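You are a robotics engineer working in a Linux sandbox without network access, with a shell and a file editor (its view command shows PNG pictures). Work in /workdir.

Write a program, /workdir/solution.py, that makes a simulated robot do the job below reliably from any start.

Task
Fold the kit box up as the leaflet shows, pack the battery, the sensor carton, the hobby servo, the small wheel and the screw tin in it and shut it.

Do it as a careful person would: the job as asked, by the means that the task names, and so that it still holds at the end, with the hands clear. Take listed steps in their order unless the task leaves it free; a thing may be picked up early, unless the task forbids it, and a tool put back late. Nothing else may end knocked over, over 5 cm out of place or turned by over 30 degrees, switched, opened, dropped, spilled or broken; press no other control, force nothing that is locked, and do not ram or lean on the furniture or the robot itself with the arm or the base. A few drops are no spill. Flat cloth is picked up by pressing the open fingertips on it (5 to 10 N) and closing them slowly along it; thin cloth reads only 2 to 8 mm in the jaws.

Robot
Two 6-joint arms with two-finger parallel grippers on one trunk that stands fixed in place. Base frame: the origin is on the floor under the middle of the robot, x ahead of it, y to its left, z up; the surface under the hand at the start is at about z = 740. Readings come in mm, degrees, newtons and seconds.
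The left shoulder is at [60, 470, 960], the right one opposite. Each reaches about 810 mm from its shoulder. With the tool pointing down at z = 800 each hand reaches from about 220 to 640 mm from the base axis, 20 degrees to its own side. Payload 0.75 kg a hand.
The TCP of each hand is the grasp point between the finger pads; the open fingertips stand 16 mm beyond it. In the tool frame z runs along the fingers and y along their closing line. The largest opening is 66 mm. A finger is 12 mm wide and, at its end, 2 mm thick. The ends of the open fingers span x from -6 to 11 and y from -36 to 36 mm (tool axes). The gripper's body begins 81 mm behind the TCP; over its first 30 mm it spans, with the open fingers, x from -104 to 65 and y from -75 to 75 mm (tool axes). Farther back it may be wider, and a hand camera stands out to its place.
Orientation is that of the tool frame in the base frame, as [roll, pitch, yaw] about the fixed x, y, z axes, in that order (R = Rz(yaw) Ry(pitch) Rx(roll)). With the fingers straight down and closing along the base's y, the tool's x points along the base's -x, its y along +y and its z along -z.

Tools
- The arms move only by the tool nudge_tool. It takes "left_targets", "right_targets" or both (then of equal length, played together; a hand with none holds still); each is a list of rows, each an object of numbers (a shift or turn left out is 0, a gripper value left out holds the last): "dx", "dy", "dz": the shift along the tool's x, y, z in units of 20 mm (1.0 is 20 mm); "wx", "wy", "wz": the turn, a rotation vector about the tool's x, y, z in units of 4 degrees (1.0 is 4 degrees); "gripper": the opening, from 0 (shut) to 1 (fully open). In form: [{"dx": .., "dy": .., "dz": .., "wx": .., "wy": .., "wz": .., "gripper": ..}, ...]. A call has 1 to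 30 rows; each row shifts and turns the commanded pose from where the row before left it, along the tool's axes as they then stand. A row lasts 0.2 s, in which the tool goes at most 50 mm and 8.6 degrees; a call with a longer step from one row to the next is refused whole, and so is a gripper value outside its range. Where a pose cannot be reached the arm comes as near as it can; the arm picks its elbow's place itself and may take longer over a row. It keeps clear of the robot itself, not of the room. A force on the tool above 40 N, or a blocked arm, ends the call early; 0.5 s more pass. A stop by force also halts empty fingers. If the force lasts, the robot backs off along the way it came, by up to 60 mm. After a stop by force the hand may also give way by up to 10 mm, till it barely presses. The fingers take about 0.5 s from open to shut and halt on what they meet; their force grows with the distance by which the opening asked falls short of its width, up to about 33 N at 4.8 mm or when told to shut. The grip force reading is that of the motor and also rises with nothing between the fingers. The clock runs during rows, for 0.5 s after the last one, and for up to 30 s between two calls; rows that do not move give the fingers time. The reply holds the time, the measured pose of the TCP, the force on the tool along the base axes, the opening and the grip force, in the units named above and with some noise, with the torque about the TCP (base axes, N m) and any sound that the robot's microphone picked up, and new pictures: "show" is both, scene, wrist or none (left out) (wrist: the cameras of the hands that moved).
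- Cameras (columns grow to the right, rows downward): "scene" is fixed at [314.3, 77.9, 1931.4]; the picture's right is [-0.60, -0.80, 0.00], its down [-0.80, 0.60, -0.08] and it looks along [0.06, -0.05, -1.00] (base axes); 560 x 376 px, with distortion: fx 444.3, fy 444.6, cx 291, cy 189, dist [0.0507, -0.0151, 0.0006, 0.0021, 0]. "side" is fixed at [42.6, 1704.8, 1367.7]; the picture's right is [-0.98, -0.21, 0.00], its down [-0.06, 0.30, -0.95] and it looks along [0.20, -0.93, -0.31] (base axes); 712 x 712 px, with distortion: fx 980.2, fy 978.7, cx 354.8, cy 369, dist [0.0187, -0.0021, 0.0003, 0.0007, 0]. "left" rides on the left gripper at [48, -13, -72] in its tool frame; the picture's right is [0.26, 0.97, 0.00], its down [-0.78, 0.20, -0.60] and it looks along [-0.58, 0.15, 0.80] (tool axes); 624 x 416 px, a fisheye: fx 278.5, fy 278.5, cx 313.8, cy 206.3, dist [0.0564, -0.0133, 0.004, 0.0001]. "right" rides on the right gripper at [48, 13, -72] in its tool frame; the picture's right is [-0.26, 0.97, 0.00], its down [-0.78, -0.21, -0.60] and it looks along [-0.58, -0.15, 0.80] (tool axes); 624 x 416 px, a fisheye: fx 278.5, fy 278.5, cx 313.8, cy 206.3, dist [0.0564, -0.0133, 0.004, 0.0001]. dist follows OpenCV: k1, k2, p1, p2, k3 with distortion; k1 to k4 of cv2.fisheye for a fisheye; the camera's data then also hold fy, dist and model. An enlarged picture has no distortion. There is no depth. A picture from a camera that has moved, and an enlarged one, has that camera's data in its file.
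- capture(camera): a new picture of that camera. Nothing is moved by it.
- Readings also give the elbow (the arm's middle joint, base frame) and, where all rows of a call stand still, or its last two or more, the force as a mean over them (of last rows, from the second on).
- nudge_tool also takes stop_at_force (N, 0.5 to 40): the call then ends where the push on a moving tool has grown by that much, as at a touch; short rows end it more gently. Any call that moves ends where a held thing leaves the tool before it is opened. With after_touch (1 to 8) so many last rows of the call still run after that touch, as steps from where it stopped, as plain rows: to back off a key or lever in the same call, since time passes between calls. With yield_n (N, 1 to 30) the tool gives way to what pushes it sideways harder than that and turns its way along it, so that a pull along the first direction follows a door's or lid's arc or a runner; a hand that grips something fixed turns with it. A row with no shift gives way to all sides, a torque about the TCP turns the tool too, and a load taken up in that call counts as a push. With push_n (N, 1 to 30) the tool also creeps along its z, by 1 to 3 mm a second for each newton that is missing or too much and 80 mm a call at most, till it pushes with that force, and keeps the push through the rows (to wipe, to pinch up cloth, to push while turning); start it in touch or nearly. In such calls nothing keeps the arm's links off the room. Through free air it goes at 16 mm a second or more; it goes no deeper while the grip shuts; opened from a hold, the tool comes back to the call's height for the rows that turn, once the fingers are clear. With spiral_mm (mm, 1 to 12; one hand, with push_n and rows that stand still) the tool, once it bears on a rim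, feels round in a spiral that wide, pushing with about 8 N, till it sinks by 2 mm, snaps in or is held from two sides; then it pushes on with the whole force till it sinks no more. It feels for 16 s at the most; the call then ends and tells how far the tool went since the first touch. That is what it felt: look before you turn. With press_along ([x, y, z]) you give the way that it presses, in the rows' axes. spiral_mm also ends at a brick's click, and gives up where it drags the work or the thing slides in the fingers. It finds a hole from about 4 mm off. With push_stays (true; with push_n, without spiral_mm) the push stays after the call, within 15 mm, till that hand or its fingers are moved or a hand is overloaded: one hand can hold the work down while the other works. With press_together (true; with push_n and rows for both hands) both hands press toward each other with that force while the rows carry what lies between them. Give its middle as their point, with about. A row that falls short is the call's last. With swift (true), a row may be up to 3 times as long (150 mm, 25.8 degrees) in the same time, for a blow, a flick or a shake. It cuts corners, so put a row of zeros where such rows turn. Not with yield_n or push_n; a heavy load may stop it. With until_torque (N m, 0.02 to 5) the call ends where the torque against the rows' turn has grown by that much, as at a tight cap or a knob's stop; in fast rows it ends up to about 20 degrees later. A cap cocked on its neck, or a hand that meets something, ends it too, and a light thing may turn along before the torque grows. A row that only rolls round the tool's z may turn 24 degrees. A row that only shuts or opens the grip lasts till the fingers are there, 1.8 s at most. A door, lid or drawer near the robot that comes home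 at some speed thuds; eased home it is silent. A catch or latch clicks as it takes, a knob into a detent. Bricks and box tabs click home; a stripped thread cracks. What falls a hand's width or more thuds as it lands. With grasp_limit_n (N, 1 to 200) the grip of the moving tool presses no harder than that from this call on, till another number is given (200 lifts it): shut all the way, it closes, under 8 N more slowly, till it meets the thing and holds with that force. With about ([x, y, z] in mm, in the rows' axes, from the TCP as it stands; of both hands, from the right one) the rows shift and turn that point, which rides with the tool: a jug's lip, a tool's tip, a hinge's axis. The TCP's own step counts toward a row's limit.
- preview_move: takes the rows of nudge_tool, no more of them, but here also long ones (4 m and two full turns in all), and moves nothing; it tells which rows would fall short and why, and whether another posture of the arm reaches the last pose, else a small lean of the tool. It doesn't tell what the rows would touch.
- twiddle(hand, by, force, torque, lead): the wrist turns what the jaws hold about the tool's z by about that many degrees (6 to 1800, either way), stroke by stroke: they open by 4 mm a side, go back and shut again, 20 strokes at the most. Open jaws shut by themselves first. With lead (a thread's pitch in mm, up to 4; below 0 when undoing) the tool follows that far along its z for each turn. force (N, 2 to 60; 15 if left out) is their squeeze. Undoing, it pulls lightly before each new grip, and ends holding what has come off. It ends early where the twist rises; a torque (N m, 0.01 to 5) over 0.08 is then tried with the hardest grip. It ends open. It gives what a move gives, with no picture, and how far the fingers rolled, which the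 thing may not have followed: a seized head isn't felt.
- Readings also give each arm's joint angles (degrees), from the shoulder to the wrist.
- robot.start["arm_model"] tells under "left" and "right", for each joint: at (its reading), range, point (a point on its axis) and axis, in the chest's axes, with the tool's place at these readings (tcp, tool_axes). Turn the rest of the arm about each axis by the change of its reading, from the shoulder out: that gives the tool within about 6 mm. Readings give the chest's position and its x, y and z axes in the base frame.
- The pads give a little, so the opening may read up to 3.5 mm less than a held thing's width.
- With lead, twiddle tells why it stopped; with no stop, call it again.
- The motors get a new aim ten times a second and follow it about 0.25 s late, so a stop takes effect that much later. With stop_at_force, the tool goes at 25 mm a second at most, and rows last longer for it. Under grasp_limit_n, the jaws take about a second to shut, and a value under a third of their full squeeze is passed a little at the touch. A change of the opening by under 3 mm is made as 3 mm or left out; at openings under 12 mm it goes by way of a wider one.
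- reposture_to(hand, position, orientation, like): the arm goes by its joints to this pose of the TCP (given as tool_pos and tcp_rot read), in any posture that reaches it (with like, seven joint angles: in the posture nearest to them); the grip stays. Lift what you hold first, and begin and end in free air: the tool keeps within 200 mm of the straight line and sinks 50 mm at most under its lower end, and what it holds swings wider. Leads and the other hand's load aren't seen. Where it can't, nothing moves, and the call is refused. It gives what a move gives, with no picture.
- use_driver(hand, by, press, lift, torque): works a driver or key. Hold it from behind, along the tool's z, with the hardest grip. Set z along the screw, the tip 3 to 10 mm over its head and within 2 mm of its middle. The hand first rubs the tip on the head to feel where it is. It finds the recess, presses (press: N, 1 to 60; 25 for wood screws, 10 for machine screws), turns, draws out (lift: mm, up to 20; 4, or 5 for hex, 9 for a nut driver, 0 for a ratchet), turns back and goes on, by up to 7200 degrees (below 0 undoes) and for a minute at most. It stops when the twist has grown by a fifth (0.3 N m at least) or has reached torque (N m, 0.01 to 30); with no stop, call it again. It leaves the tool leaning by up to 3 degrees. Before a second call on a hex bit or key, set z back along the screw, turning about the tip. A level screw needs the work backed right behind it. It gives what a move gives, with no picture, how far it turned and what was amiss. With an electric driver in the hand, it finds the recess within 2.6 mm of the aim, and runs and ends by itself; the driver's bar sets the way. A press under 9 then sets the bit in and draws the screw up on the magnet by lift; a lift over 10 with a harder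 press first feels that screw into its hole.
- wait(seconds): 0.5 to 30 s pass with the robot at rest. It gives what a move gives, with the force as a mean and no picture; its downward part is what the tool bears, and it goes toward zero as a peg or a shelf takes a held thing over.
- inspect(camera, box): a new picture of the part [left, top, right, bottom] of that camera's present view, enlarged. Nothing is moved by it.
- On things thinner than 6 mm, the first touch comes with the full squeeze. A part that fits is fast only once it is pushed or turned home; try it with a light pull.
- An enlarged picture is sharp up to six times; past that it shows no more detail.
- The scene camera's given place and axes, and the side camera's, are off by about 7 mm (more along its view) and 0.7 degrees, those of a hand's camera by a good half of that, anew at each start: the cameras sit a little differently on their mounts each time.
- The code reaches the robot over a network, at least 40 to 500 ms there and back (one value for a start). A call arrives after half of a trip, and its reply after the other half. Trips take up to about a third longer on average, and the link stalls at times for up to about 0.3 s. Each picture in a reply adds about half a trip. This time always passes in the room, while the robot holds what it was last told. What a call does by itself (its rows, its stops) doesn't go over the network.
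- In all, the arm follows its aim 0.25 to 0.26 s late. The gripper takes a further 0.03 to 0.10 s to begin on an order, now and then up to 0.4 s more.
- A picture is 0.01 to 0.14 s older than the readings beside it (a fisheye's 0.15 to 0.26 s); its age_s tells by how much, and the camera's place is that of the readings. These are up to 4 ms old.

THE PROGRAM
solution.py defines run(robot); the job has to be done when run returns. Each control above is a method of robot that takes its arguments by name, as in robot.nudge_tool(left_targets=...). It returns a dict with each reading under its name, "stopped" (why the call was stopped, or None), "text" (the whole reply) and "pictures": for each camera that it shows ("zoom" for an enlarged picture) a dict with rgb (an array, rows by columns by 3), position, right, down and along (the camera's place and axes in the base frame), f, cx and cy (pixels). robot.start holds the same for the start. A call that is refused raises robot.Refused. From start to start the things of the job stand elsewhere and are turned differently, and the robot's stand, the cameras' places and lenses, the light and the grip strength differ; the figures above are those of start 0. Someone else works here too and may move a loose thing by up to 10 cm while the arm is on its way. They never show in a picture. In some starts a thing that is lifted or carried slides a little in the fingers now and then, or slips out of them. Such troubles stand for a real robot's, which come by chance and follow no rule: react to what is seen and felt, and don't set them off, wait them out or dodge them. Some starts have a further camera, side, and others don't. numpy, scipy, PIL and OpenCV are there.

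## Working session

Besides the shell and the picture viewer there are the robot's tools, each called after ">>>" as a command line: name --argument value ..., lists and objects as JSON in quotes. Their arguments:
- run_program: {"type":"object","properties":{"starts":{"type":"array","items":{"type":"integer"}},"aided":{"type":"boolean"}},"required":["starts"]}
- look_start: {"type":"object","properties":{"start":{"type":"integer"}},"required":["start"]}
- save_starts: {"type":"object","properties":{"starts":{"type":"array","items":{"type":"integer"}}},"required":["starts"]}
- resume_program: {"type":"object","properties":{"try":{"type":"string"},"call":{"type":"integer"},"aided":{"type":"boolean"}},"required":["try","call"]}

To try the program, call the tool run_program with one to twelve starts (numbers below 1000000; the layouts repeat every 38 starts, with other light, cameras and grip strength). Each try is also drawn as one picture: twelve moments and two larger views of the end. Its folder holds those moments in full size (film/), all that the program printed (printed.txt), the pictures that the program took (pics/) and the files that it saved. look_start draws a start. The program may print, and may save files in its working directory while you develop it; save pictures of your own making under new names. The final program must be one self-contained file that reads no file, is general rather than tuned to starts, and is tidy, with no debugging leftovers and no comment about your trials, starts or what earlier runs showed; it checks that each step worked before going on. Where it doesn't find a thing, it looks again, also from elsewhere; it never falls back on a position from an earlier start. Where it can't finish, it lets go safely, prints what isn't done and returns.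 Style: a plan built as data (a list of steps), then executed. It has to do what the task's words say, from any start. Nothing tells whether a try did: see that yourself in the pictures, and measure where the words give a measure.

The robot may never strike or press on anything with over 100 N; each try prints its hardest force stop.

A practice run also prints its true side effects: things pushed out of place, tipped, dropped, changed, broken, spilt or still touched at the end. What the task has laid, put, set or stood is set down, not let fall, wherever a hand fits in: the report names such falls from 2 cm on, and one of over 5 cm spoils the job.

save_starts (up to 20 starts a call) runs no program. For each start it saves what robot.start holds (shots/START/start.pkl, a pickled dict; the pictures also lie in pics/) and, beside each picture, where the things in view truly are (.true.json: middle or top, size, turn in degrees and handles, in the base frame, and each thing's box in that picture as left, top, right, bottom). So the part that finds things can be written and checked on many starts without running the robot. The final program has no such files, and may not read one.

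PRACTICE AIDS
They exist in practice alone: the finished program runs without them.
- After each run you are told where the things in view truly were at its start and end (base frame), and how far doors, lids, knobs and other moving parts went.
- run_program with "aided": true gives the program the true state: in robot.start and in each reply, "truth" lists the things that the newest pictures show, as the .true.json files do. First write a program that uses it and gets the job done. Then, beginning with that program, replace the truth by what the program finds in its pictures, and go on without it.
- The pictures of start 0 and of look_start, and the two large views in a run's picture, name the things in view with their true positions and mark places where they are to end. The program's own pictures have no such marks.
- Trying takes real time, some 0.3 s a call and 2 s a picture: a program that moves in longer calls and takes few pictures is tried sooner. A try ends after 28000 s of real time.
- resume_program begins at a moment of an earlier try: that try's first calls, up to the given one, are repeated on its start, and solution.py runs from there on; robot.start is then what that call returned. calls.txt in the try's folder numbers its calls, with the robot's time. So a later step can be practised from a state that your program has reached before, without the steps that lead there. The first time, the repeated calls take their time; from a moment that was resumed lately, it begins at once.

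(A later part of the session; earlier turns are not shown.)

```bash
cd /workdir && ls src dev && wc -l src/* && python3 dev/sum.py 071
```

```text
dev:
build.sh
e1.py
e10.py
e11.py
e12.py
e13.py
e14.py
e15.py
e16.py
e17.py
e18.py
e19.py
e2.py
e20.py
e21.py
e22.py
e23.py
e24.py
e25.py
e26.py
e27.py
e28.py
e29.py
e3.py
e30.py
e31.py
e32.py
e33.py
e34.py
e35.py
e36.py
e37.py
e4.py
e5.py
e6.py
e7.py
e8.py
e9.py
ed.py
fake.py
fakeall.sh
fold1.py
fold2.py
fold3.py
fold4.py
fold5.py
harness.py
job0.py
lib0.py
mont.py
o.sh
off.py
show.sh
sum.py
util.py
vis0.py
x1.py
x2.py
x3.py

src:
a_geom.py
b_arm.py
c_cam.py
d_box.py
e_track.py
f_items.py
g_paths.py
h_job.py
   62 src/a_geom.py
  283 src/b_arm.py
  176 src/c_cam.py
  203 src/d_box.py
  122 src/e_track.py
  131 src/f_items.py
  292 src/g_paths.py
  709 src/h_job.py
 1978 total
071_start1 2@12: . . 3@17: 1 13 22 96 4@35: 1 7 20 96 5@52: -42 89 6@58: -42 90 8@67: -0/-0 17/0 45/16 9@77: 45/15 cc 10@85: -42 91 11@93: -42 right hand out of reach, approached as far as the arm can: <<95 a hand fell short of its way>> -42 right hand out of reach, approached as far as the arm can: <<108 a hand fell short of its way>> -42 right hand out of reach, approached as far as the arm can: <<118 a hand fell short of its way>> -42 right hand out of reach, approached as far as the arm can: <<131 a hand fell short of its way>> <<134 GAVE UP fold in the near back ear>>
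071_start15 2@19: . . 3@24: 1 left hand out of reach, approached as far as the arm can: " <<29 a hand fell short of its way>> 1 left hand out of reach, approached as far as the arm can: " <<40 a hand fell short of its way>> 1 left hand out of reach, approached as far as the arm can: " <<51 a hand fell short of its way>> 2 left hand out of reach, approached as far as the arm can: " <<62 a hand fell short of its way>> <<65 GAVE UP fold up the near side>>
071_start16 2@19: . . . 3@28: 3 12 19 96 4@46: 2 18 95 5@58: -43 89 6@64: -43 -43 <<66 a panel cannot be made out>> -45(-40!) -1(-40!) <<74 a panel cannot be made out>> -50(-40!) -50(-40!) <<81 a panel cannot be made out>> -1(-40!) -1(-40!) <<88 a panel cannot be made out>> <<89 GAVE UP fold in the near front ear>>
071_start18 2@12: . . 3@17: 2 14 23 95 4@35: 0 15 25 95 5@51: -42 88 6@57: -40 89 8@66: 1/0 15/0 45/12 9@76: 45/13 cc 10@82: -42 90 11@90: -40 91 12@95: . . 13@100: -1 15 25 96 96 14@116: 1 16 miss[-14  9  1] miss[-14 17 -3] 56 102 15@131: 4 18 73(68!) 16@142: . <<146 stopped in row 4 (left hand): the force on the tool passed its limit at 40 N>> . . . . . . 17@182: <<187 the left arm cannot reach [681. 204. 766.]>> miss[ 9 -2 -18] <<197 the fingertips did not land on the battery>> miss[ 9 -2 -18] miss[ 9 -2 -18] rake 20@233: <<240 stopped in row 11 (right hand): the held thing left the tool; the commanded pose is now the measured one>> 22@264: -0 4 87/90 DONE t=983
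071_start25 2@26: . . 3@31: 1 14 23 95 4@49: 1 16 96 5@62: -43 89 6@68: -41 91 8@77: -0/1 12/2 SHARE0.38 41/126 9@87: SHARE0.22 41/92 miss[ 8 18 -46] miss[ 9 18 -49] <<101 the tabs did not click>> SHARE0.43 SHARE0.43 SHARE0.43 <<119 GAVE UP fold down the inner wall>>
071_start27 2@19: . . . . 3@32: 4 17 96 94 4@47: 1 16 95 5@59: -41 88 6@65: -57 96 <<67 a panel cannot be made out>> -57(-40!) 96(-40!) <<75 a panel cannot be made out>> 96(-40!) 96(-40!) <<82 a panel cannot be made out>> 96(-40!) 96(-40!) <<89 a panel cannot be made out>> <<90 GAVE UP fold in the near front ear>>
071_start29 2@19: . . 3@24: 3 17 96 4@38: 1 17 95 5@51: -41 88 6@57: 96 96 <<59 a panel cannot be made out>> -2(-41!) -2(-41!) <<73 a panel cannot be made out>> -1(-41!) -2(-41!) <<80 a panel cannot be made out>> -1(-41!) -2(-41!) <<87 a panel cannot be made out>> <<88 GAVE UP fold in the near front ear>>
071_start3 2@12: . . . 3@21: 4 17 95 4@35: 1 17 96 5@47: -42 88 6@53: -1 -4 <<55 a panel cannot be made out>> -1(-40!) -2(-40!) <<69 a panel cannot be made out>> -40 -2(-40!) <<76 a panel cannot be made out>> -40 -41 <<83 a panel cannot be made out>> <<84 GAVE UP fold in the near front ear>>
071_start36 2@26: . . . 3@35: 1 13 22 96 4@53: 1 17 96 5@66: -42 90 6@72: -41 93 8@81: -1/1 17/0 46/14 9@91: 45/14 cc 10@97: -42 89 11@105: -41 95 12@110: . <<114 stopped in row 12 (left hand): the force on the tool passed its limit at 40 N>> . . . 13@126: 2 17 93 98 107(99!) 14@142: 1 16 26 miss[13 8 2] miss[14 17 -4] ERR[-6 0 -1] 57 100 15@161: 3 17 68 16@172: . <<176 stopped in row 11 (right hand): the force on the tool passed its limit at 40 N>> . . . . 17@192: SHARE0.52 18@203: SHARE0.53 21@230: SHARE0.48 22@239: 1 5 85/92 DONE t=890
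```

```bash
cd /workdir && sed -n 1,380p src/h_job.py
```

```text
# ---------------------------------------------------------------- the job

NEAR, FAR = 1, -1
FRONT, BACK = -1, 1
WORK_ROOM = mirrored([(60, -228), (162, -140), (162, 200), (138, 315), (75, 382)])


def distance_to(points, hull):
    """How far points lie outside the convex hull of other points, seen from above."""
    hull = cv2.convexHull(np.float32(hull)[:, :2].copy())
    return -np.array([cv2.pointPolygonTest(hull, (float(p[0]), float(p[1])), True) for p in points])


def footprint(box):
    return box.point(np.vstack(box.outlines()))


def between(box, at, n):
    """The box at n + 1 even steps from where it is to another place."""
    way = np.r_[at[:2] - box.at[:2], wrap(at[2] - box.at[2])]
    return [box.moved(box.at + t * way) for t in np.linspace(0, 1, n + 1)]


class Job:
    """The steps. Each begins by looking at how things stand, so that it can be done again after a mishap."""

    def __init__(self, robot):
        self.hands = Hands(robot)
        self.items = {item.name: item for item in make_items()}
        self.box = Box(0, 0, 0)
        self.holds = {}                        # where a hand is pinning the box down
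        self.scene = None                      # the scene camera's corrected place and axes
        self.seen = {'table': False, 'yellow': False}      # which cells of TOP have shown these colours
        self.stand = None                      # the corners of the leaflet's stand
        self.furniture = []
        self.near = 1                          # the sign of the box's x on the robot's side
        self.front, self.rear = self.hands.arms
        self.work_x, self.work_y = 0., None

    # -- moving and looking

    def move(self, arm, ways, height=None, **options):
        """Plays ways with one hand, braced by the other if that holds the box; with a height, travels there first."""
        ways = ways if isinstance(ways, list) else [ways]
        self.holds.pop(arm, None)
        if height is not None:
            if not arm.fits(arm.route(ways[0], height) + ways[1:]):
                ways = [arm.eased(way) for way in ways]
            ways = arm.route(ways[0], height) + ways[1:]
        options.setdefault('brace', next(iter(self.holds), None) if any(w.push[:2].any() for w in ways) else None)
        self.hands.move({arm: ways}, **options)

    def view(self, arm, way=None, height=110):
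        """A picture from a hand's camera, taken at a way."""
        if way is None:
            return View(self.hands.call('capture', camera=arm.name)['pictures'][arm.name]).ride_on(arm)
        self.move(arm, arm.eased(Way(way.p, way.R, OPENING, dwell=1)), height, show='wrist')
        return View(self.hands.reply['pictures'][arm.name]).ride_on(arm)

    def vantage(self, y, z=130, tilt=20, camera=None):
        """A way from which a hand at one end of the box looks along it."""
        return Way(self.box.point(0, y, z), lean(self.box, (0, np.sign(y)), tilt, camera or (0, np.sign(y))))

    def look(self, arm, way=None, creases=(), folds=None, height=110):
        """Finds the box and the angles of some creases anew; returns how well the best of the folds fits."""
        view = self.view(arm, way, height)
        eye, tried = (view.p, view.R), []
        for shift in ((0, 0), (22, 0), (-22, 0), (0, 22), (0, -22)):
            box, score = self.box.moved(self.box.at + (*shift, 0)), 0
            view.p, view.R = eye
            share = track(box, view, creases)
            if folds:
                score = scan(box, view, folds)
                share = track(box, view, creases, (6, 4, 2.5))
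            tried.append((share, score, box))
            if share > .65:
                break
        share, score, box = max(tried, key=lambda t: t[0])
        if share < .5:
            raise Failed('the box is not where it was')
        self.box.at, self.box.fold = box.at, box.fold
        return score

    def gauge(self, arm, name, angles, ways, others=()):
        """Measures a crease from the first of these ways that shows it well."""
        for way in ways:
            if self.look(arm, way, (name, *others), [{name: a} for a in angles], 80) >= 8:
                return self.box.fold[name]
        raise Failed('a panel cannot be made out')

    def overview(self):
        """Takes both hands aside for a picture from the scene camera."""
        self.holds.clear()
        for arm in self.hands.arms:
            self.hands.swing(arm, vec(150, arm.side * 230, 1030), aim(-Z, -Y * arm.side), arm.home)
        view = View(self.hands.call('capture', camera='scene')['pictures']['scene'])
        view.p, view.R = self.scene or (view.p, view.R)
        return view

    def hold(self, arm, at, R, force=22):
        """Pins the box down at a point with the shut fingertips."""
        if self.holds.get(arm) == at:
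            return
        p, beside = self.box.point(at), arm in self.holds and abs(self.holds[arm][1] - at[1]) < 30
        R = arm.eased(Way(p + Z * 60, R)).R
        self.move(arm, [touching(p + Z * (18 if beside else 60), R), touching(p + Z * 6, R, step=25),
                        touching(p, R, force, step=1.5)], 20 if beside else 100)
        if abs(arm.tip()[2] - arm.goal[0][2]) > 7:
            raise Failed('the %s hand did not land on the box' % arm.name)
        self.holds[arm] = at

    def hold_floor(self, arm, y, x=0, force=22):
        end = FRONT if arm is self.front else BACK
        self.hold(arm, (x, y, CARD), lean(self.box, (0, end), 26 if y > END else 20, (0, -end)), force)

    def let_go(self):
        """Opens what is gripped and lifts both hands clear."""
        self.holds.clear()
        for arm in self.hands.arms:
            for _ in range(2):
                p, R = arm.pose()
                grip = min(OPENING, arm.width + 14) if arm.width > 1.5 else 0
                try:
                    if p[2] < TABLE + 140:
                        self.move(arm, [Way(p + Z, R, grip, step=.5, dwell=2), Way(p + Z * 30, R, step=8),
                                        arm.eased(Way(vec(*p[:2], TABLE + 150), R))])
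                    break
                except Failed:
                    continue

    def find_again(self):
        """Looks for the box all over the table, and brings it back if it has left the place where it is folded."""
        if self.scene is None:
            return
        view = self.overview()
        box = self.box.moved(self.box.at)
        if find_box(view, box, box.at[2] + np.arange(-40, 41, 2.)) > .4 and np.linalg.norm(box.at - self.box.at) > 14:
            self.box.at = box.at
        if self.work_y is not None and self.box.fold['back'] < 20:
            self.slide(self.work_y)

    # -- finding things

    def survey(self):
        """Finds the blank, calibrates both arms against it, and finds the things."""
        for arm in self.hands.arms:
            arm.forget()
        scene = self.overview()
        if find_box(scene, self.box, np.arange(0, 360, 2.)) < .45:
            raise Failed('the blank is not in sight')
        self.calibrate()
        fit_view(scene, self.box, (8, 5, 3, 2), (8, .8))
        self.scene = scene.p, scene.R
        self.near = 1 if cosd(self.box.at[2]) < 0 else -1
        self.front, self.rear = self.hands.arms[::self.near]
        self.search(list(self.items.values()), scene)
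        self.lay_out()

    def lay_out(self):
        """Notes the furniture, and chooses how far from the robot to work: between the table's edge and the stand."""
        table = self.seen['table']
        self.furniture = [solid(c) for c in (self.stand, find_bin(self.seen['yellow'] & ~table)) if c is not None]
        for arm in self.hands.arms:
            arm.furniture = self.furniture
        edge = TOP[0][0] + 10 * (np.flatnonzero(table[:55].sum(1) < 16).max(initial=0) + 1)
        far = np.inf if self.stand is None else self.stand[:, 0].min()
        self.work_x = max(np.clip(far - 180, 368, 388), edge + 66)

    def calibrate(self):
        hands, box, sights = self.hands, self.box, []
        middle = vec(385, np.clip(box.point(0, 83, 0)[1], -40, 40), TABLE)
        for arm in hands.arms:
            hands.swing(arm, vec(330, arm.side * 250, 960), aim(-Z, -X), arm.home)
        for x, y, z, turn, ahead, aside in ((-10, 130, 190, -20, 0, 0), (30, 150, 110, -80, -10, 0),
                                            (-40, 190, 70, -80, 0, -15), (-60, 170, 90, -20, 15, -10),
                                            (20, 170, 70, 40, -15, 5), (-20, 150, 90, 80, 0, 5)):
            hands.move({arm: Way(middle + vec(x, arm.side * y, z),
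                                 aim(vec(sind(ahead), arm.side * sind(aside), -1), rot(Z * arm.side * turn) @ -X),
                                 OPENING, dwell=1) for arm in hands.arms}, show='wrist')
            first = not sights
            for arm in hands.arms:
                view = View(hands.reply['pictures'][arm.name]).ride_on(arm)
                if first:
                    arm.mount = fit_mount([view])
                tried = []
                for shift in ((0, 0), (25, 0), (-25, 0), (0, 25), (0, -25))[:5 if first else 1]:
                    view.place()
                    view.p = view.p + (*shift, 0)
                    tried.append(fit_view(view, box, (30, 20, 12, 6, 3, 2), (15, 4)))
                sights.append(max(tried, key=lambda sight: sight.count))
            if first:
                calibrate(box, sights)
        for arm in hands.arms:
            arm.mount = fit_mount([sight.view for sight in sights if sight.view.arm is arm])
        seen = [sight for sight in sights if sight.count >= 35]
        if len(seen) < len(sights) - 2 or calibrate(box, seen) > 1.3:
            raise Failed('the pictures of the blank do not agree')

    def search(self, items, scene):
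        """Looks for things all over the table: with the scene camera, then with the hands' from several places."""
        def scour(view):
            for item in items:
                at, score = item.find(view, *TOP)
                if score > max(item.score, item.sure):
                    item.at, item.score = at, score
            plan = Plan(view, *TOP, 10., 0)
            self.seen = {colour: cells | (plan.maps[colour] > .6) for colour, cells in self.seen.items()}
            if self.stand is None:
                self.stand = find_stand(view)

        for item in items:
            item.score = 0.
        scour(scene)
        for x, y, turn in ((300, 380, 0), (330, 300, 60), (400, 420, -50), (400, 200, 0)):
            ways = {arm: Way(vec(x, arm.side * y, 990), aim(-Z, rot(Z * arm.side * turn) @ -X), OPENING, dwell=1)
                    for arm in self.hands.arms}
            self.hands.move({arm: arm.route(way, 150) for arm, way in ways.items()}, show='wrist')
            for arm in self.hands.arms:
                scour(View(self.hands.reply['pictures'][arm.name]).ride_on(arm))
            if all(item.score for item in items):
                return

    def nearest(self, p):
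        return self.hands.left if p[1] > 0 else self.hands.right

    def facing(self, arm, item, height, turn):
        """A way from which a hand looks at a thing: over it, or as much nearer the shoulder as is needed."""
        inward = arm.inward(item.at)
        R = aim(-Z, rot(Z * turn) @ inward)
        for back in range(0, 400, 20):
            p = vec(*item.at[:2], TABLE + height) + inward * back
            if arm.span(p) < 545 and room(self.furniture, p, R, OPENING) > 2 * BERTH:
                break
        return Way(p, R)

    def spot(self, item):
        """Looks closely at where a thing was, and all over the table if it is not there."""
        for _ in range(2):
            if item.at is not None:
                arm = self.nearest(item.at)
                for height, turn in ((110, 0), (190, 60)):
                    view = self.view(arm, self.facing(arm, item, height, turn))
                    at, score = item.find(view, item.at[:2] - 160, item.at[:2] + 160)
                    if score > max(.6, item.sure):
                        item.at = at
                        return
            self.search([item], self.overview())
        raise Failed('the %s is not in sight' % item.name)

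    # -- handling things

    def others(self, item):
        return [other for other in self.items.values() if other is not item and other.at is not None]

    def around(self, item):
        """The other things and the box's standing panels, as solids."""
        panels = [self.box.point(outline) for outline in self.box.outlines() if outline[:, 2].max() > 12]
        return ([solid(other.top()) for other in self.others(item)]
                + [solid(np.vstack([panel + d for d in np.r_[np.eye(3), -np.eye(3)] * CARD])) for panel in panels])

    def free_places(self, item, arm, keep_out, margin):
        """Bare places in the open for a thing, within easy reach and outside some outlines; the nearest first."""
        bare = cv2.erode(np.uint8(self.seen['table']), np.ones((2 * int((item.radius + 10) / 10) + 1,) * 2, np.uint8))
        places = np.argwhere(bare) * 10. + TOP[0]
        places = np.c_[places, np.full(len(places), TABLE)]
        places = places[(np.abs(arm.span(places) - 380) < 170) & (places[:, 0] > self.work_x - 150)
                        & (places[:, 1] * arm.side > 0)]
        ring = np.array([rot(Z * a) @ vec(120, 0, 112) for a in range(0, 360, 8)])
        places = places[gap(self.furniture, places[:, None] + ring).min(1) > BERTH + 8]
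        for outline, apart in [(other.top(), 26) for other in self.others(item)] + [(o, margin) for o in keep_out]:
            places = places[distance_to(places, outline) > item.radius + apart]
        if not len(places):
            raise Failed('there is no room for the ' + item.name)
        return places[np.linalg.norm(places[:, :2] - item.at[:2], axis=1).argsort()]

    def stays(self, item, arm, way):
        """Looks at a thing from close above it; returns whether it lies about as it was last seen."""
        was = item.at
        at, score = item.find(self.view(arm, way, 65), was[:2] - 150, was[:2] + 150)
        if score < max(.6, item.sure):
            raise Failed('the %s is no longer where it was' % item.name)
        item.at = at
        return np.linalg.norm((at - was)[:2]) < 14 and abs(wrap(at[2] - was[2], 180)) < 15

    def plan_rake(self, item, arm):
        """Where a thing can be drawn to, and tool axes with which the hand gets at its top."""
        p, around = item.top_point(), self.around(item)
        outlines = [other.top() for other in self.others(item)] + [footprint(self.box)]
        outlines += [] if self.stand is None else [self.stand]

        def freedom(to):
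            gaps = [distance_to(np.linspace(p, to, 8), outline) for outline in outlines]
            return min(min(0, d[1:].min() - min(d[0], item.radius + 5)) * 8 for d in gaps) - np.linalg.norm(to - p)

        places = self.free_places(item, arm, [footprint(self.box)], 45)[:300] + Z * THICK
        to = max(places[np.linalg.norm(places - p, axis=1) > 25], key=freedom)
        for berth in (BERTH, 2):
            for tilt, swing, turn in lattice((0, 12, 22, 31, 39), (0, 30, -30), (0, 40, -40, 80, -80)):
                toward = rot(Z * swing) @ arm.inward(p)
                R = aim(-Z * cosd(tilt) - toward * sind(tilt), rot(Z * turn) @ toward)
                first, *ways = sum(rake_ways(p, to, R), [])
                if (all(arm.easy(way.p, way.R) and room(around, way.p, way.R, 0) > 5 for way in [first] + ways)
                        and room(self.furniture, first.p, R, OPENING) > berth
                        and arm.fits(arm.route(first, 100) + ways, berth)):
                    return to, R
        raise Failed('the %s is out of reach' % item.name)

    def rake(self, item, arm):
        """Draws a thing that an upright hand cannot take into the open, with the fingertips on its top."""
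        to, R = self.plan_rake(item, arm)
        if self.stays(item, arm, rake_ways(item.top_point(), to, R)[0][0]):
            land, drag = rake_ways(item.top_point(), to, R)
            self.move(arm, land)
            if abs(arm.tip()[2] - land[-1].p[2]) > 8:
                raise Failed('the fingertips did not land on the ' + item.name)
            self.move(arm, drag)
            item.at[:2] = to[:2]
            self.spot(item)

    def grip_axes(self, item, arm):
        """Tool axes for taking a thing from above, with as much room as may be; None if there is none."""
        p, inward, around = item.grip_point(), arm.inward(item.at), self.around(item)
        first, step = (rot(Z * item.at[2]) @ X, 180) if item.period else (inward, 30)
        options = [aim(-Z, rot(Z * turn) @ first) for turn in range(0, 360, step)]
        options = [(min(12, room(around, p, R, item.opening)), R) for R in options if R[:, 0] @ inward > -.88
                   and min(room(self.furniture, p + Z * h, R, OPENING) for h in (0, 30, 60)) > BERTH]
        options = [(space + 4 * R[:, 0] @ inward, R) for space, R in options if space > 3]
        return max(options, key=lambda option: option[0])[1] if options and arm.span(p) < 590 else None

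    def grasp(self, item):
        """Takes a thing that was just seen; returns the hand and the thing's middle on its underside in tool axes."""
        for _ in range(7):
            arm, yaw = self.nearest(item.at), item.at[2]
            R = self.grip_axes(item, arm)
            if R is None:
                self.rake(item, arm)
            elif self.stays(item, arm, Way(vec(*item.at[:2], TABLE + 65), R)):
                break
        else:
            raise Failed('the hand does not get at the ' + item.name)
        R = rot(Z * wrap(item.at[2] - yaw, 180)) @ R
        p = item.grip_point()
        self.move(arm, [Way(p + Z * 30, R, item.opening), Way(p, R, step=8)], step=20)
        if arm.tip()[2] - p[2] > 6:
            raise Failed('the hand met something at the ' + item.name)
        self.move(arm, Way(p, R, 0, dwell=5), grasp_limit_n=25)
        if abs(arm.width + 1.5 - item.width) > 5:
            raise Failed('the %s is not properly in the fingers' % item.name)
        return arm, R.T @ (vec(*item.at[:2], TABLE) - p)

    def carry_ways(self, item, arm, p1, R1):
        """Ways that keep a gripped thing low, rise only to pass over the box, and go round the furniture."""
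        p0, R0 = arm.pose()
        for corner in [p0] + [vec(min(p0[0], x), *p0[1:]) for x in (self.work_x + 70, self.work_x)]:
            path = np.r_[np.linspace(p0, corner, 3)[:-1], np.linspace(corner, p1, 9)]
            turns = np.r_[0, 0, np.linspace(0, arm.heading(p1, R1) - arm.heading(corner, R0), 9)]
            path[:, 2] = TABLE + np.interp(distance_to(path, footprint(self.box)) - item.radius, (25, 90), (HIGH + 23, 36))
            ways = [Way(p0 + Z * 12, R0, step=6)] + [arm.eased(Way(p, rot(Z * a) @ R0)) for p, a in zip(path, turns)]
            apart = gap(self.furniture, path)
            if apart.min() >= min(apart[0] - 2, item.radius + BERTH) and arm.fits(ways, BERTH):
                break
        return ways

    def carry(self, item, arm, offset, to, R, before_setting_down=None):
        """Carries a gripped thing to a place and sets it down there."""
        (p0, R0), p1 = arm.pose(), to - R @ offset
        ways = self.carry_ways(item, arm, p1, R)
        try:
            self.move(arm, ways, step=25, laden=True)
            if before_setting_down:
                to, R = before_setting_down()
                p1 = to - R @ offset
            self.move(arm, [arm.eased(Way(vec(*p1[:2], ways[-1].p[2]), R)), Way(p1 + Z * 10, R, step=12),
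                            Way(p1 - Z, R, push=-3 * Z, step=3)], laden=True)
            if abs(arm.width + 1.5 - item.width) > 6:
                raise Failed('the %s slipped from the fingers' % item.name)
            if np.linalg.norm((arm.tip() - p1)[:2]) > 12 or arm.tip()[2] - p1[2] > THICK + 6:
                raise Failed('the %s does not go down to its place' % item.name)
```

```bash
cd /workdir && sed -n 380,709p src/h_job.py
```

```text
                raise Failed('the %s does not go down to its place' % item.name)
        except Failed:
            item.at[:2] = arm.tip()[:2]
            if arm.width > item.width / 2:
                self.move(arm, [Way(p0 + Z * 30, R0), Way(p0, R0, step=5)], HIGH + 23)
                item.at[:2] = p0[:2]
            raise
        p = vec(*p1[:2], max(p1[2], arm.tip()[2] - 2))
        self.move(arm, [Way(p, R, min(OPENING, item.width + 10), dwell=3), Way(p + Z * 25, R, step=8),
                        arm.eased(Way(vec(*p[:2], TABLE + 95), R))], step=20)
        item.at = vec(*to[:2], item.at[2] + rotvec(R @ R0.T)[2])

    # -- the steps

    def work_place(self, y):
        return vec(self.work_x, self.near * y, 90 + 90 * self.near)

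    def clear(self, y):
        """Moves the things that lie where the blank and the fingers will pass."""
        sweep = between(self.box, self.work_place(y), 4)
        keep_out = [np.vstack([footprint(box) for box in sweep]), sweep[-1].point(np.c_[WORK_ROOM, np.zeros(len(WORK_ROOM))])]

        def in_the_way(item):
            return any(distance_to([item.at], outline)[0] < item.radius + 4 for outline in keep_out)

        for item in self.items.values():
            if item.at is not None and in_the_way(item):
                self.spot(item)
                if in_the_way(item):
                    arm, offset = self.grasp(item)
                    self.carry(item, arm, offset, self.free_places(item, arm, keep_out, 20)[0], arm.goal[1])

    def slide(self, y):
        """Drags the box with both hands until it lies square to the robot with its floor at this y."""
        box, goal, self.work_y = self.box, self.work_place(y), y
        for _ in range(4):
            self.look(self.rear, self.vantage(250, 150, 10))
            shift, turn = np.linalg.norm((goal - box.at)[:2]), abs(wrap(goal[2] - box.at[2]))
            flat = box.fold['front'] < 20
            if shift < 13 and turn < (3.5 if flat else 7):
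                return
            self.holds.clear()
            self.hold_floor(self.front, -180 if flat else -35, force=14)
            self.hold(self.rear, (0, 285, CARD), lean(box, (0, 1), 8, (0, 1)), 14)
            sweep, paths = between(box, goal, 2 + int((shift + 4 * turn) / 9)), {}
            for arm in self.hands.arms:
                p, R = arm.goal
                P = [b.point(box.local(p)) for b in sweep]
                paths[arm] = [arm.eased(Way(a, b.R @ box.R.T @ R, push=6 * unit(d) - 14 * Z))
                              for a, b, d in zip(P, sweep, np.gradient(P, axis=0))]
                paths[arm].append(Way(P[-1], paths[arm][-1].R, push=-14 * Z, dwell=1))
            box.at = goal.copy()
            self.hands.move(paths)
        raise Failed('the box does not follow the hands')

    def pinch(self, arm, cut, width, rest, turn):
        self.move(arm, pinch_ways(cut, width, rest, turn)[0], 60, step=15)
        u, z = cut.finger(arm, -1)
        if abs(z - CARD) > 7:
            raise Failed('the finger did not land beside the crease')
        self.move(arm, pinch_ways(cut, width, rest, turn, -u)[1], step=15, grasp_limit_n=12 if rest < 3 else 10)
        arm.nudge = arm.nudge + Z * (CARD - z)

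    def fold_panel(self, arm, pin, name, crease, pitches, size, most, press, least, ears=()):
        """Starts a panel's crease by pinching, then bends it to most, until it stays at least at an angle."""
        box = self.box
        for _ in range(8):
            cut = Cut(box, *crease, pitches[0])
            ways = [cut.way(u, 105, 0, 0) for u in ((8, -55) if box.fold[name] < 50 else (-55, 8))]
            for way in ways:
                way.p = way.p + cut.camera * 20
            angle = self.gauge(arm, name, np.arange(0, 125, 4.), ways, ears if box.fold[name] > 50 else ())
            if angle >= least:
                return
            self.hold_floor(self.front if arm is self.rear else self.rear, *pin)
            if angle < 16:
                self.pinch(arm, Cut(box, *crease, pitches[0]), size[0], max(0, angle), 32)
                box.fold[name] += 9
                continue
            cut = Cut(box, *crease, pitches[1])
            bend, back = bend_ways(cut, *size, angle, most - 3 * bool(press), press)
            self.move(arm, bend, 70)
            for _ in range(4):
                short = most - cut.bent(arm)
                if short < 1.5:
                    break
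                last = bend[-1]
                last.p, last.step, last.dwell = last.p + cut.v(*polar(min(short, 8) * .66, most + 90)), 2, 3
                self.move(arm, last)
            self.hands.call('wait', seconds=6)
            self.move(arm, back)
            box.fold.update({name: KEEPS * most, **{ear: -40 for ear in ears}})
        raise Failed('the crease does not keep its fold')

    def fold_side(self, which):
        s = which * self.near
        self.fold_panel(self.front, (52, -32 * s), ('side', s), ((s * SIDE, -50), (s, 0), (0, -1)),
                        (12, 12) if which == NEAR else (15, 18), (51.7, 186), 153, 8, 84,
                        (('front ear', s), ('back ear', s)))

    def fold_wing(self, which):
        s = which * self.near
        self.fold_panel(self.rear, (164, -44 * s), ('wing', s), ((s * WING, 282), (s, 0), (0, 1)),
                        (12, 14) if which == NEAR else (4, 16), (44.4, 169), 160, 2, 94)

    def fold_flap(self):
        self.fold_panel(self.rear, (162, 0), 'flap', ((0, LID_END), (0, 1), (self.near, 0)),
                        (0, 0), (43.4, 163), 112, 0, 52)

    def fold_ear(self, end, which):
        box, s = self.box, which * self.near
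        name = ('front ear' if end == FRONT else 'back ear', s)
        arm, holder, pin = (self.front, self.rear, 60) if end == FRONT else (self.rear, self.front, -35)
        for _ in range(3):
            ways = [self.vantage(end * 150), self.vantage(end * 190, 150)]
            angle = self.gauge(arm, name, np.arange(-72, 116, 5.), ways, [('side', s)] if end == FRONT else ())
            if angle > 80:
                return
            self.hold_floor(holder, pin)
            bend, back = ear_ways(box, s, end, angle)
            self.move(arm, bend, 80, step=20)
            self.hands.call('wait', seconds=5)
            self.move(arm, back, step=20)
            box.fold[name] = 87
        raise Failed('the ear does not stay in')

    def square_sides(self):
        """Sets both sides upright, so that the inner wall will pass between them."""
        sides = ('side', 1), ('side', -1)
        for _ in range(3):
            self.look(self.front, self.vantage(-150), (*sides, ('front ear', 1), ('front ear', -1)))
            leaning = [s for _, s in sides if self.box.fold['side', s] < 87]
            if not leaning:
                return
            self.hold_floor(self.rear, 60)
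            for s in leaning:
                self.move(self.front, square_ways(Cut(self.box, (s * SIDE, -55), (s, 0), (0, -1), 15)), 75, step=20)
                self.box.fold['side', s] = 90

    def front_cut(self, y=END):
        return Cut(self.box, (0, -y), (0, -1), (self.near, 0))

    def gauge_front(self):
        """Measures the front wall's angle and the sum of the two creases above it."""
        fold = self.box.fold
        if fold['front'] < 20:
            self.gauge(self.front, 'inner', np.arange(0, 50, 4.), [self.front_cut().way(70, 110, 0, 0)], ['front'])
        else:
            folds = [{'front': a, 'top': .2 * b + b * b / 800, 'inner': .8 * b - b * b / 800}
                     for a in range(20, 92, 5) for b in range(10, 181, 10)]
            self.look(self.front, self.front_cut().way(60, 130, 0, 0), ('front', 'inner'), folds, 130)
        return fold['front'], fold['top'] + fold['inner']

    def raise_front(self):
        for _ in range(6):
            front, over = self.gauge_front()
            if front > 30:
                return
            self.hold_floor(self.rear, 74)
            if over < 9:
                self.pinch(self.front, self.front_cut(ROLL), 50.1, max(0, over), 40)
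                self.box.fold['inner'] = 14
            else:
                self.move(self.front, raise_ways(self.front_cut(), 50 * sind(over) + 109 * sind(front)), 60, step=20)
                self.box.fold.update(front=46, top=4, inner=15)
        raise Failed('the front wall does not stay up')

    def press_wall(self, y):
        """The rear hand presses on the top of the double wall."""
        box, arm = self.box, self.rear
        p = box.point(self.near * 75, y, HIGH + 2)
        R = arm.eased(Way(p + Z * 25, lean(box, (0, 1), 22, (0, -1)))).R
        self.move(arm, [Way(p + Z * 25, R, 0), Way(p + Z * 8, R, step=8, dwell=1),
                        Way(p, R, push=box.R @ vec(0, -2, -14), step=1.5),
                        Way(p - Z, R, push=box.R @ vec(0, -3, -27), step=.5, dwell=5)], 80)
        self.move(arm, [Way(p + Z * 3, R, step=1), Way(p + Z * 25, R, step=10), self.vantage(100, 130, 20, (0, -1))])

    def lock_front(self):
        """Rolls the inner wall over the ears, clamps it and works it up and down until its tabs click into the floor."""
        box, arm, clicks = self.box, self.front, self.hands.clicks
        front, over = self.gauge_front()
        self.hold_floor(self.rear, 74)
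        cut = Cut(box, (-self.near * 45, -END), (0, -1), (self.near, 0))
        box.fold.update(front=52, top=35, inner=65)
        roll = roll_ways(cut, front, over) if front < 80 else [cut.way(-3.3, z, 0, 0, grip=40) for z in (75, 16)]
        self.move(arm, roll + [clamp_way(cut, -4, 16)], 130, step=15, grasp_limit_n=200)
        for tilt in (10, 16):
            if arm.width > 11.5:
                z = arm.tip()[2] - TABLE
                self.move(arm, [clamp_way(cut, tilt, z + 1, 4), clamp_way(cut, -4, z - 1)])
        for shift in (3, 0, 6):
            if self.hands.clicks < clicks + 2 and arm.width < 11.5:
                self.press_wall(box.local(arm.tip())[1] + shift)
        p, R = arm.pose()
        self.move(arm, [Way(p, R, 45, dwell=2), Way(p + Z * 70, R)], step=15)
        if self.hands.clicks < clicks + 2 and front < 80:
            raise Failed('the tabs did not click')
        box.fold.update({'front': 90, 'top': 82, 'inner': 98, ('side', 1): 90, ('side', -1): 90,
                         ('front ear', 1): 90, ('front ear', -1): 90})
        self.look(arm, self.vantage(-150))

    def slot(self, item, arm):
        """Where a thing goes in the box, and the tool axes for setting it there."""
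        away, left, across = item.slot
        camera = (0, -self.near * arm.side) if across else (self.near, 0)
        return self.box.point(-self.near * away, 4.5 - self.near * left, CARD), lean(self.box, (0, 0), 0, camera)

    def pack(self, name):
        """One hand puts a thing in its place while the other watches the box."""
        item = self.items[name]
        if item.at is None:
            self.spot(item)
        for arm in self.hands.arms:
            if arm is not self.nearest(item.at) or arm in self.holds:
                self.look(arm, self.vantage(300 if arm is self.rear else -260, 150, 10))
        self.spot(item)
        if np.all(np.abs(self.box.local(item.grip_point())[:2]) < SIDE - 12):
            return
        arm, offset = self.grasp(item)

        def slot_now():
            self.look(self.rear if arm is self.front else self.front)
            return self.slot(item, arm)

        self.carry(item, arm, offset, *self.slot(item, arm), slot_now)

    def gauge_lid(self):
        """Measures the back wall's and the lid's angles."""
        fold = self.box.fold
        if fold['back'] < 25:
            folds = [{'back': a * 2 / 3, 'lid': a / 3} for a in np.arange(0, 40, 1.5)]
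            self.look(self.rear, self.vantage(340, 150, 10), ['back'], folds)
        else:
            folds = [{'back': a, 'lid': b} for a in range(10, 91, 5) for b in range(0, 91, 3)]
            self.look(self.front, self.vantage(-200, 200), ['back', 'lid'], folds, 220)
        return fold['back'], fold['lid']

    def shut(self):
        """Brings the back wall and the lid over, tucks the flap in behind the front wall and presses the lid home."""
        box, front, rear = self.box, self.front, self.rear

        def hold_wall():
            self.hold(front, (0, -90, HIGH), lean(box, (0, -1), 35, (0, 1)), 24)

        rest = self.gauge_lid()
        for _ in range(2):
            if sum(rest) < 4:
                hold_wall()
                grasp, lift, back = loosen_ways(box, self.near)
                self.move(rear, grasp, 80, grasp_limit_n=10)
                self.move(rear, lift)
                self.hands.call('wait', seconds=6)
                self.move(rear, back)
                box.fold.update(back=4, lid=2)
                rest = self.gauge_lid()
        hold_wall()
        over, down = lid_ways(box, self.near, rest)
        box.fold.update(back=55, lid=35)
        self.move(rear, over, 110, step=20)

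        tuck, (p, R) = tuck_ways(box, self.near, box.fold['flap']), front.pose()
        self.move(front, [Way(p + Z, R, step=.5), Way(p + box.R @ vec(0, -14, 6), R, step=6),
                          Way(box.point(0, -135, 85), R), Way(box.point(0, -150, 95), tuck[0].R)], step=20)
        self.move(rear, down)
        self.move(front, tuck, step=15)
        (p, R), (q, S) = front.pose(), rear.pose()
        self.hands.move({rear: Way(q + box.R @ vec(0, -3, -11), S, push=box.R @ vec(0, -5, -8), step=2, dwell=2),
                         front: [Way(p, R, push=front.push, dwell=3), Way(p + box.R @ vec(0, -16, 3), R, step=3)]})

        p, R = box.point(0, -58, HIGH), lean(box, (0, -1), 15, (self.near, 0))
        self.move(front, [Way(box.point(0, -100, 100), R), Way(p + Z * 44, R), Way(p + Z * 24, R, step=10),
                          Way(p, R, push=-3 * Z, step=4, dwell=2)], step=15)
        for force in (7, 11, 16):
            if front.tip()[2] - p[2] > 1:
                self.move(front, Way(p, R, push=-force * Z, dwell=3))
        if front.tip()[2] - p[2] > 10:
            raise Failed('the flap is not behind the front wall')
        self.hands.call('wait', seconds=8)
        q, S = rear.pose()
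        self.move(rear, [Way(q + box.R @ vec(0, 4, 4), S, step=2), Way(q + box.R @ vec(0, 30, 80), S, step=15),
                         self.vantage(250, 150)])
        box.fold.update(back=90, lid=89, flap=90)
        if self.gauge_lid()[1] < 84:
            raise Failed('the lid does not stay down')


PLAN = [('find the blank and the things', Job.survey),
        ('make room around the blank', Job.clear, 50),
        ('slide the blank between the hands', Job.slide, 50),
        ('fold up the near side', Job.fold_side, NEAR),
        ('fold up the far side', Job.fold_side, FAR),
        ('fold in the far front ear', Job.fold_ear, FRONT, FAR),
        ('fold in the near front ear', Job.fold_ear, FRONT, NEAR),
        ('set the sides upright', Job.square_sides),
        ('fold up the front wall', Job.raise_front),
        ('fold down the inner wall', Job.lock_front),
        ('fold in the far back ear', Job.fold_ear, BACK, FAR),
        ('fold in the near back ear', Job.fold_ear, BACK, NEAR),
        ('slide the lid between the hands', Job.slide, 140),
        ('fold up the near wing', Job.fold_wing, NEAR),
        ('fold up the far wing', Job.fold_wing, FAR),
        ('fold up the flap', Job.fold_flap),
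        ('slide the box between the hands', Job.slide, 10),
        *[('pack the ' + item.name, Job.pack, item.name) for item in make_items()],
        ('shut the lid', Job.shut)]
TRIES = 4


def attempt(job, label, step, *arguments):
    """Does one step; after a mishap, lets go, finds the box again and tries anew."""
    for tried in range(TRIES):
        try:
            if tried:
                job.find_again()
            step(job, *arguments)
            return True
        except (Failed, job.hands.robot.Refused) as trouble:
            print('Trouble trying to %s: %s' % (label, trouble))
            job.let_go()
    return False


def run(robot):
    job = Job(robot)
    for done, step in enumerate(PLAN):
        if not attempt(job, *step):
            print('Not done: ' + '; '.join(label for label, *_ in PLAN[done:]))
            return
    job.let_go()
    print('The box is folded, packed and shut.')
```

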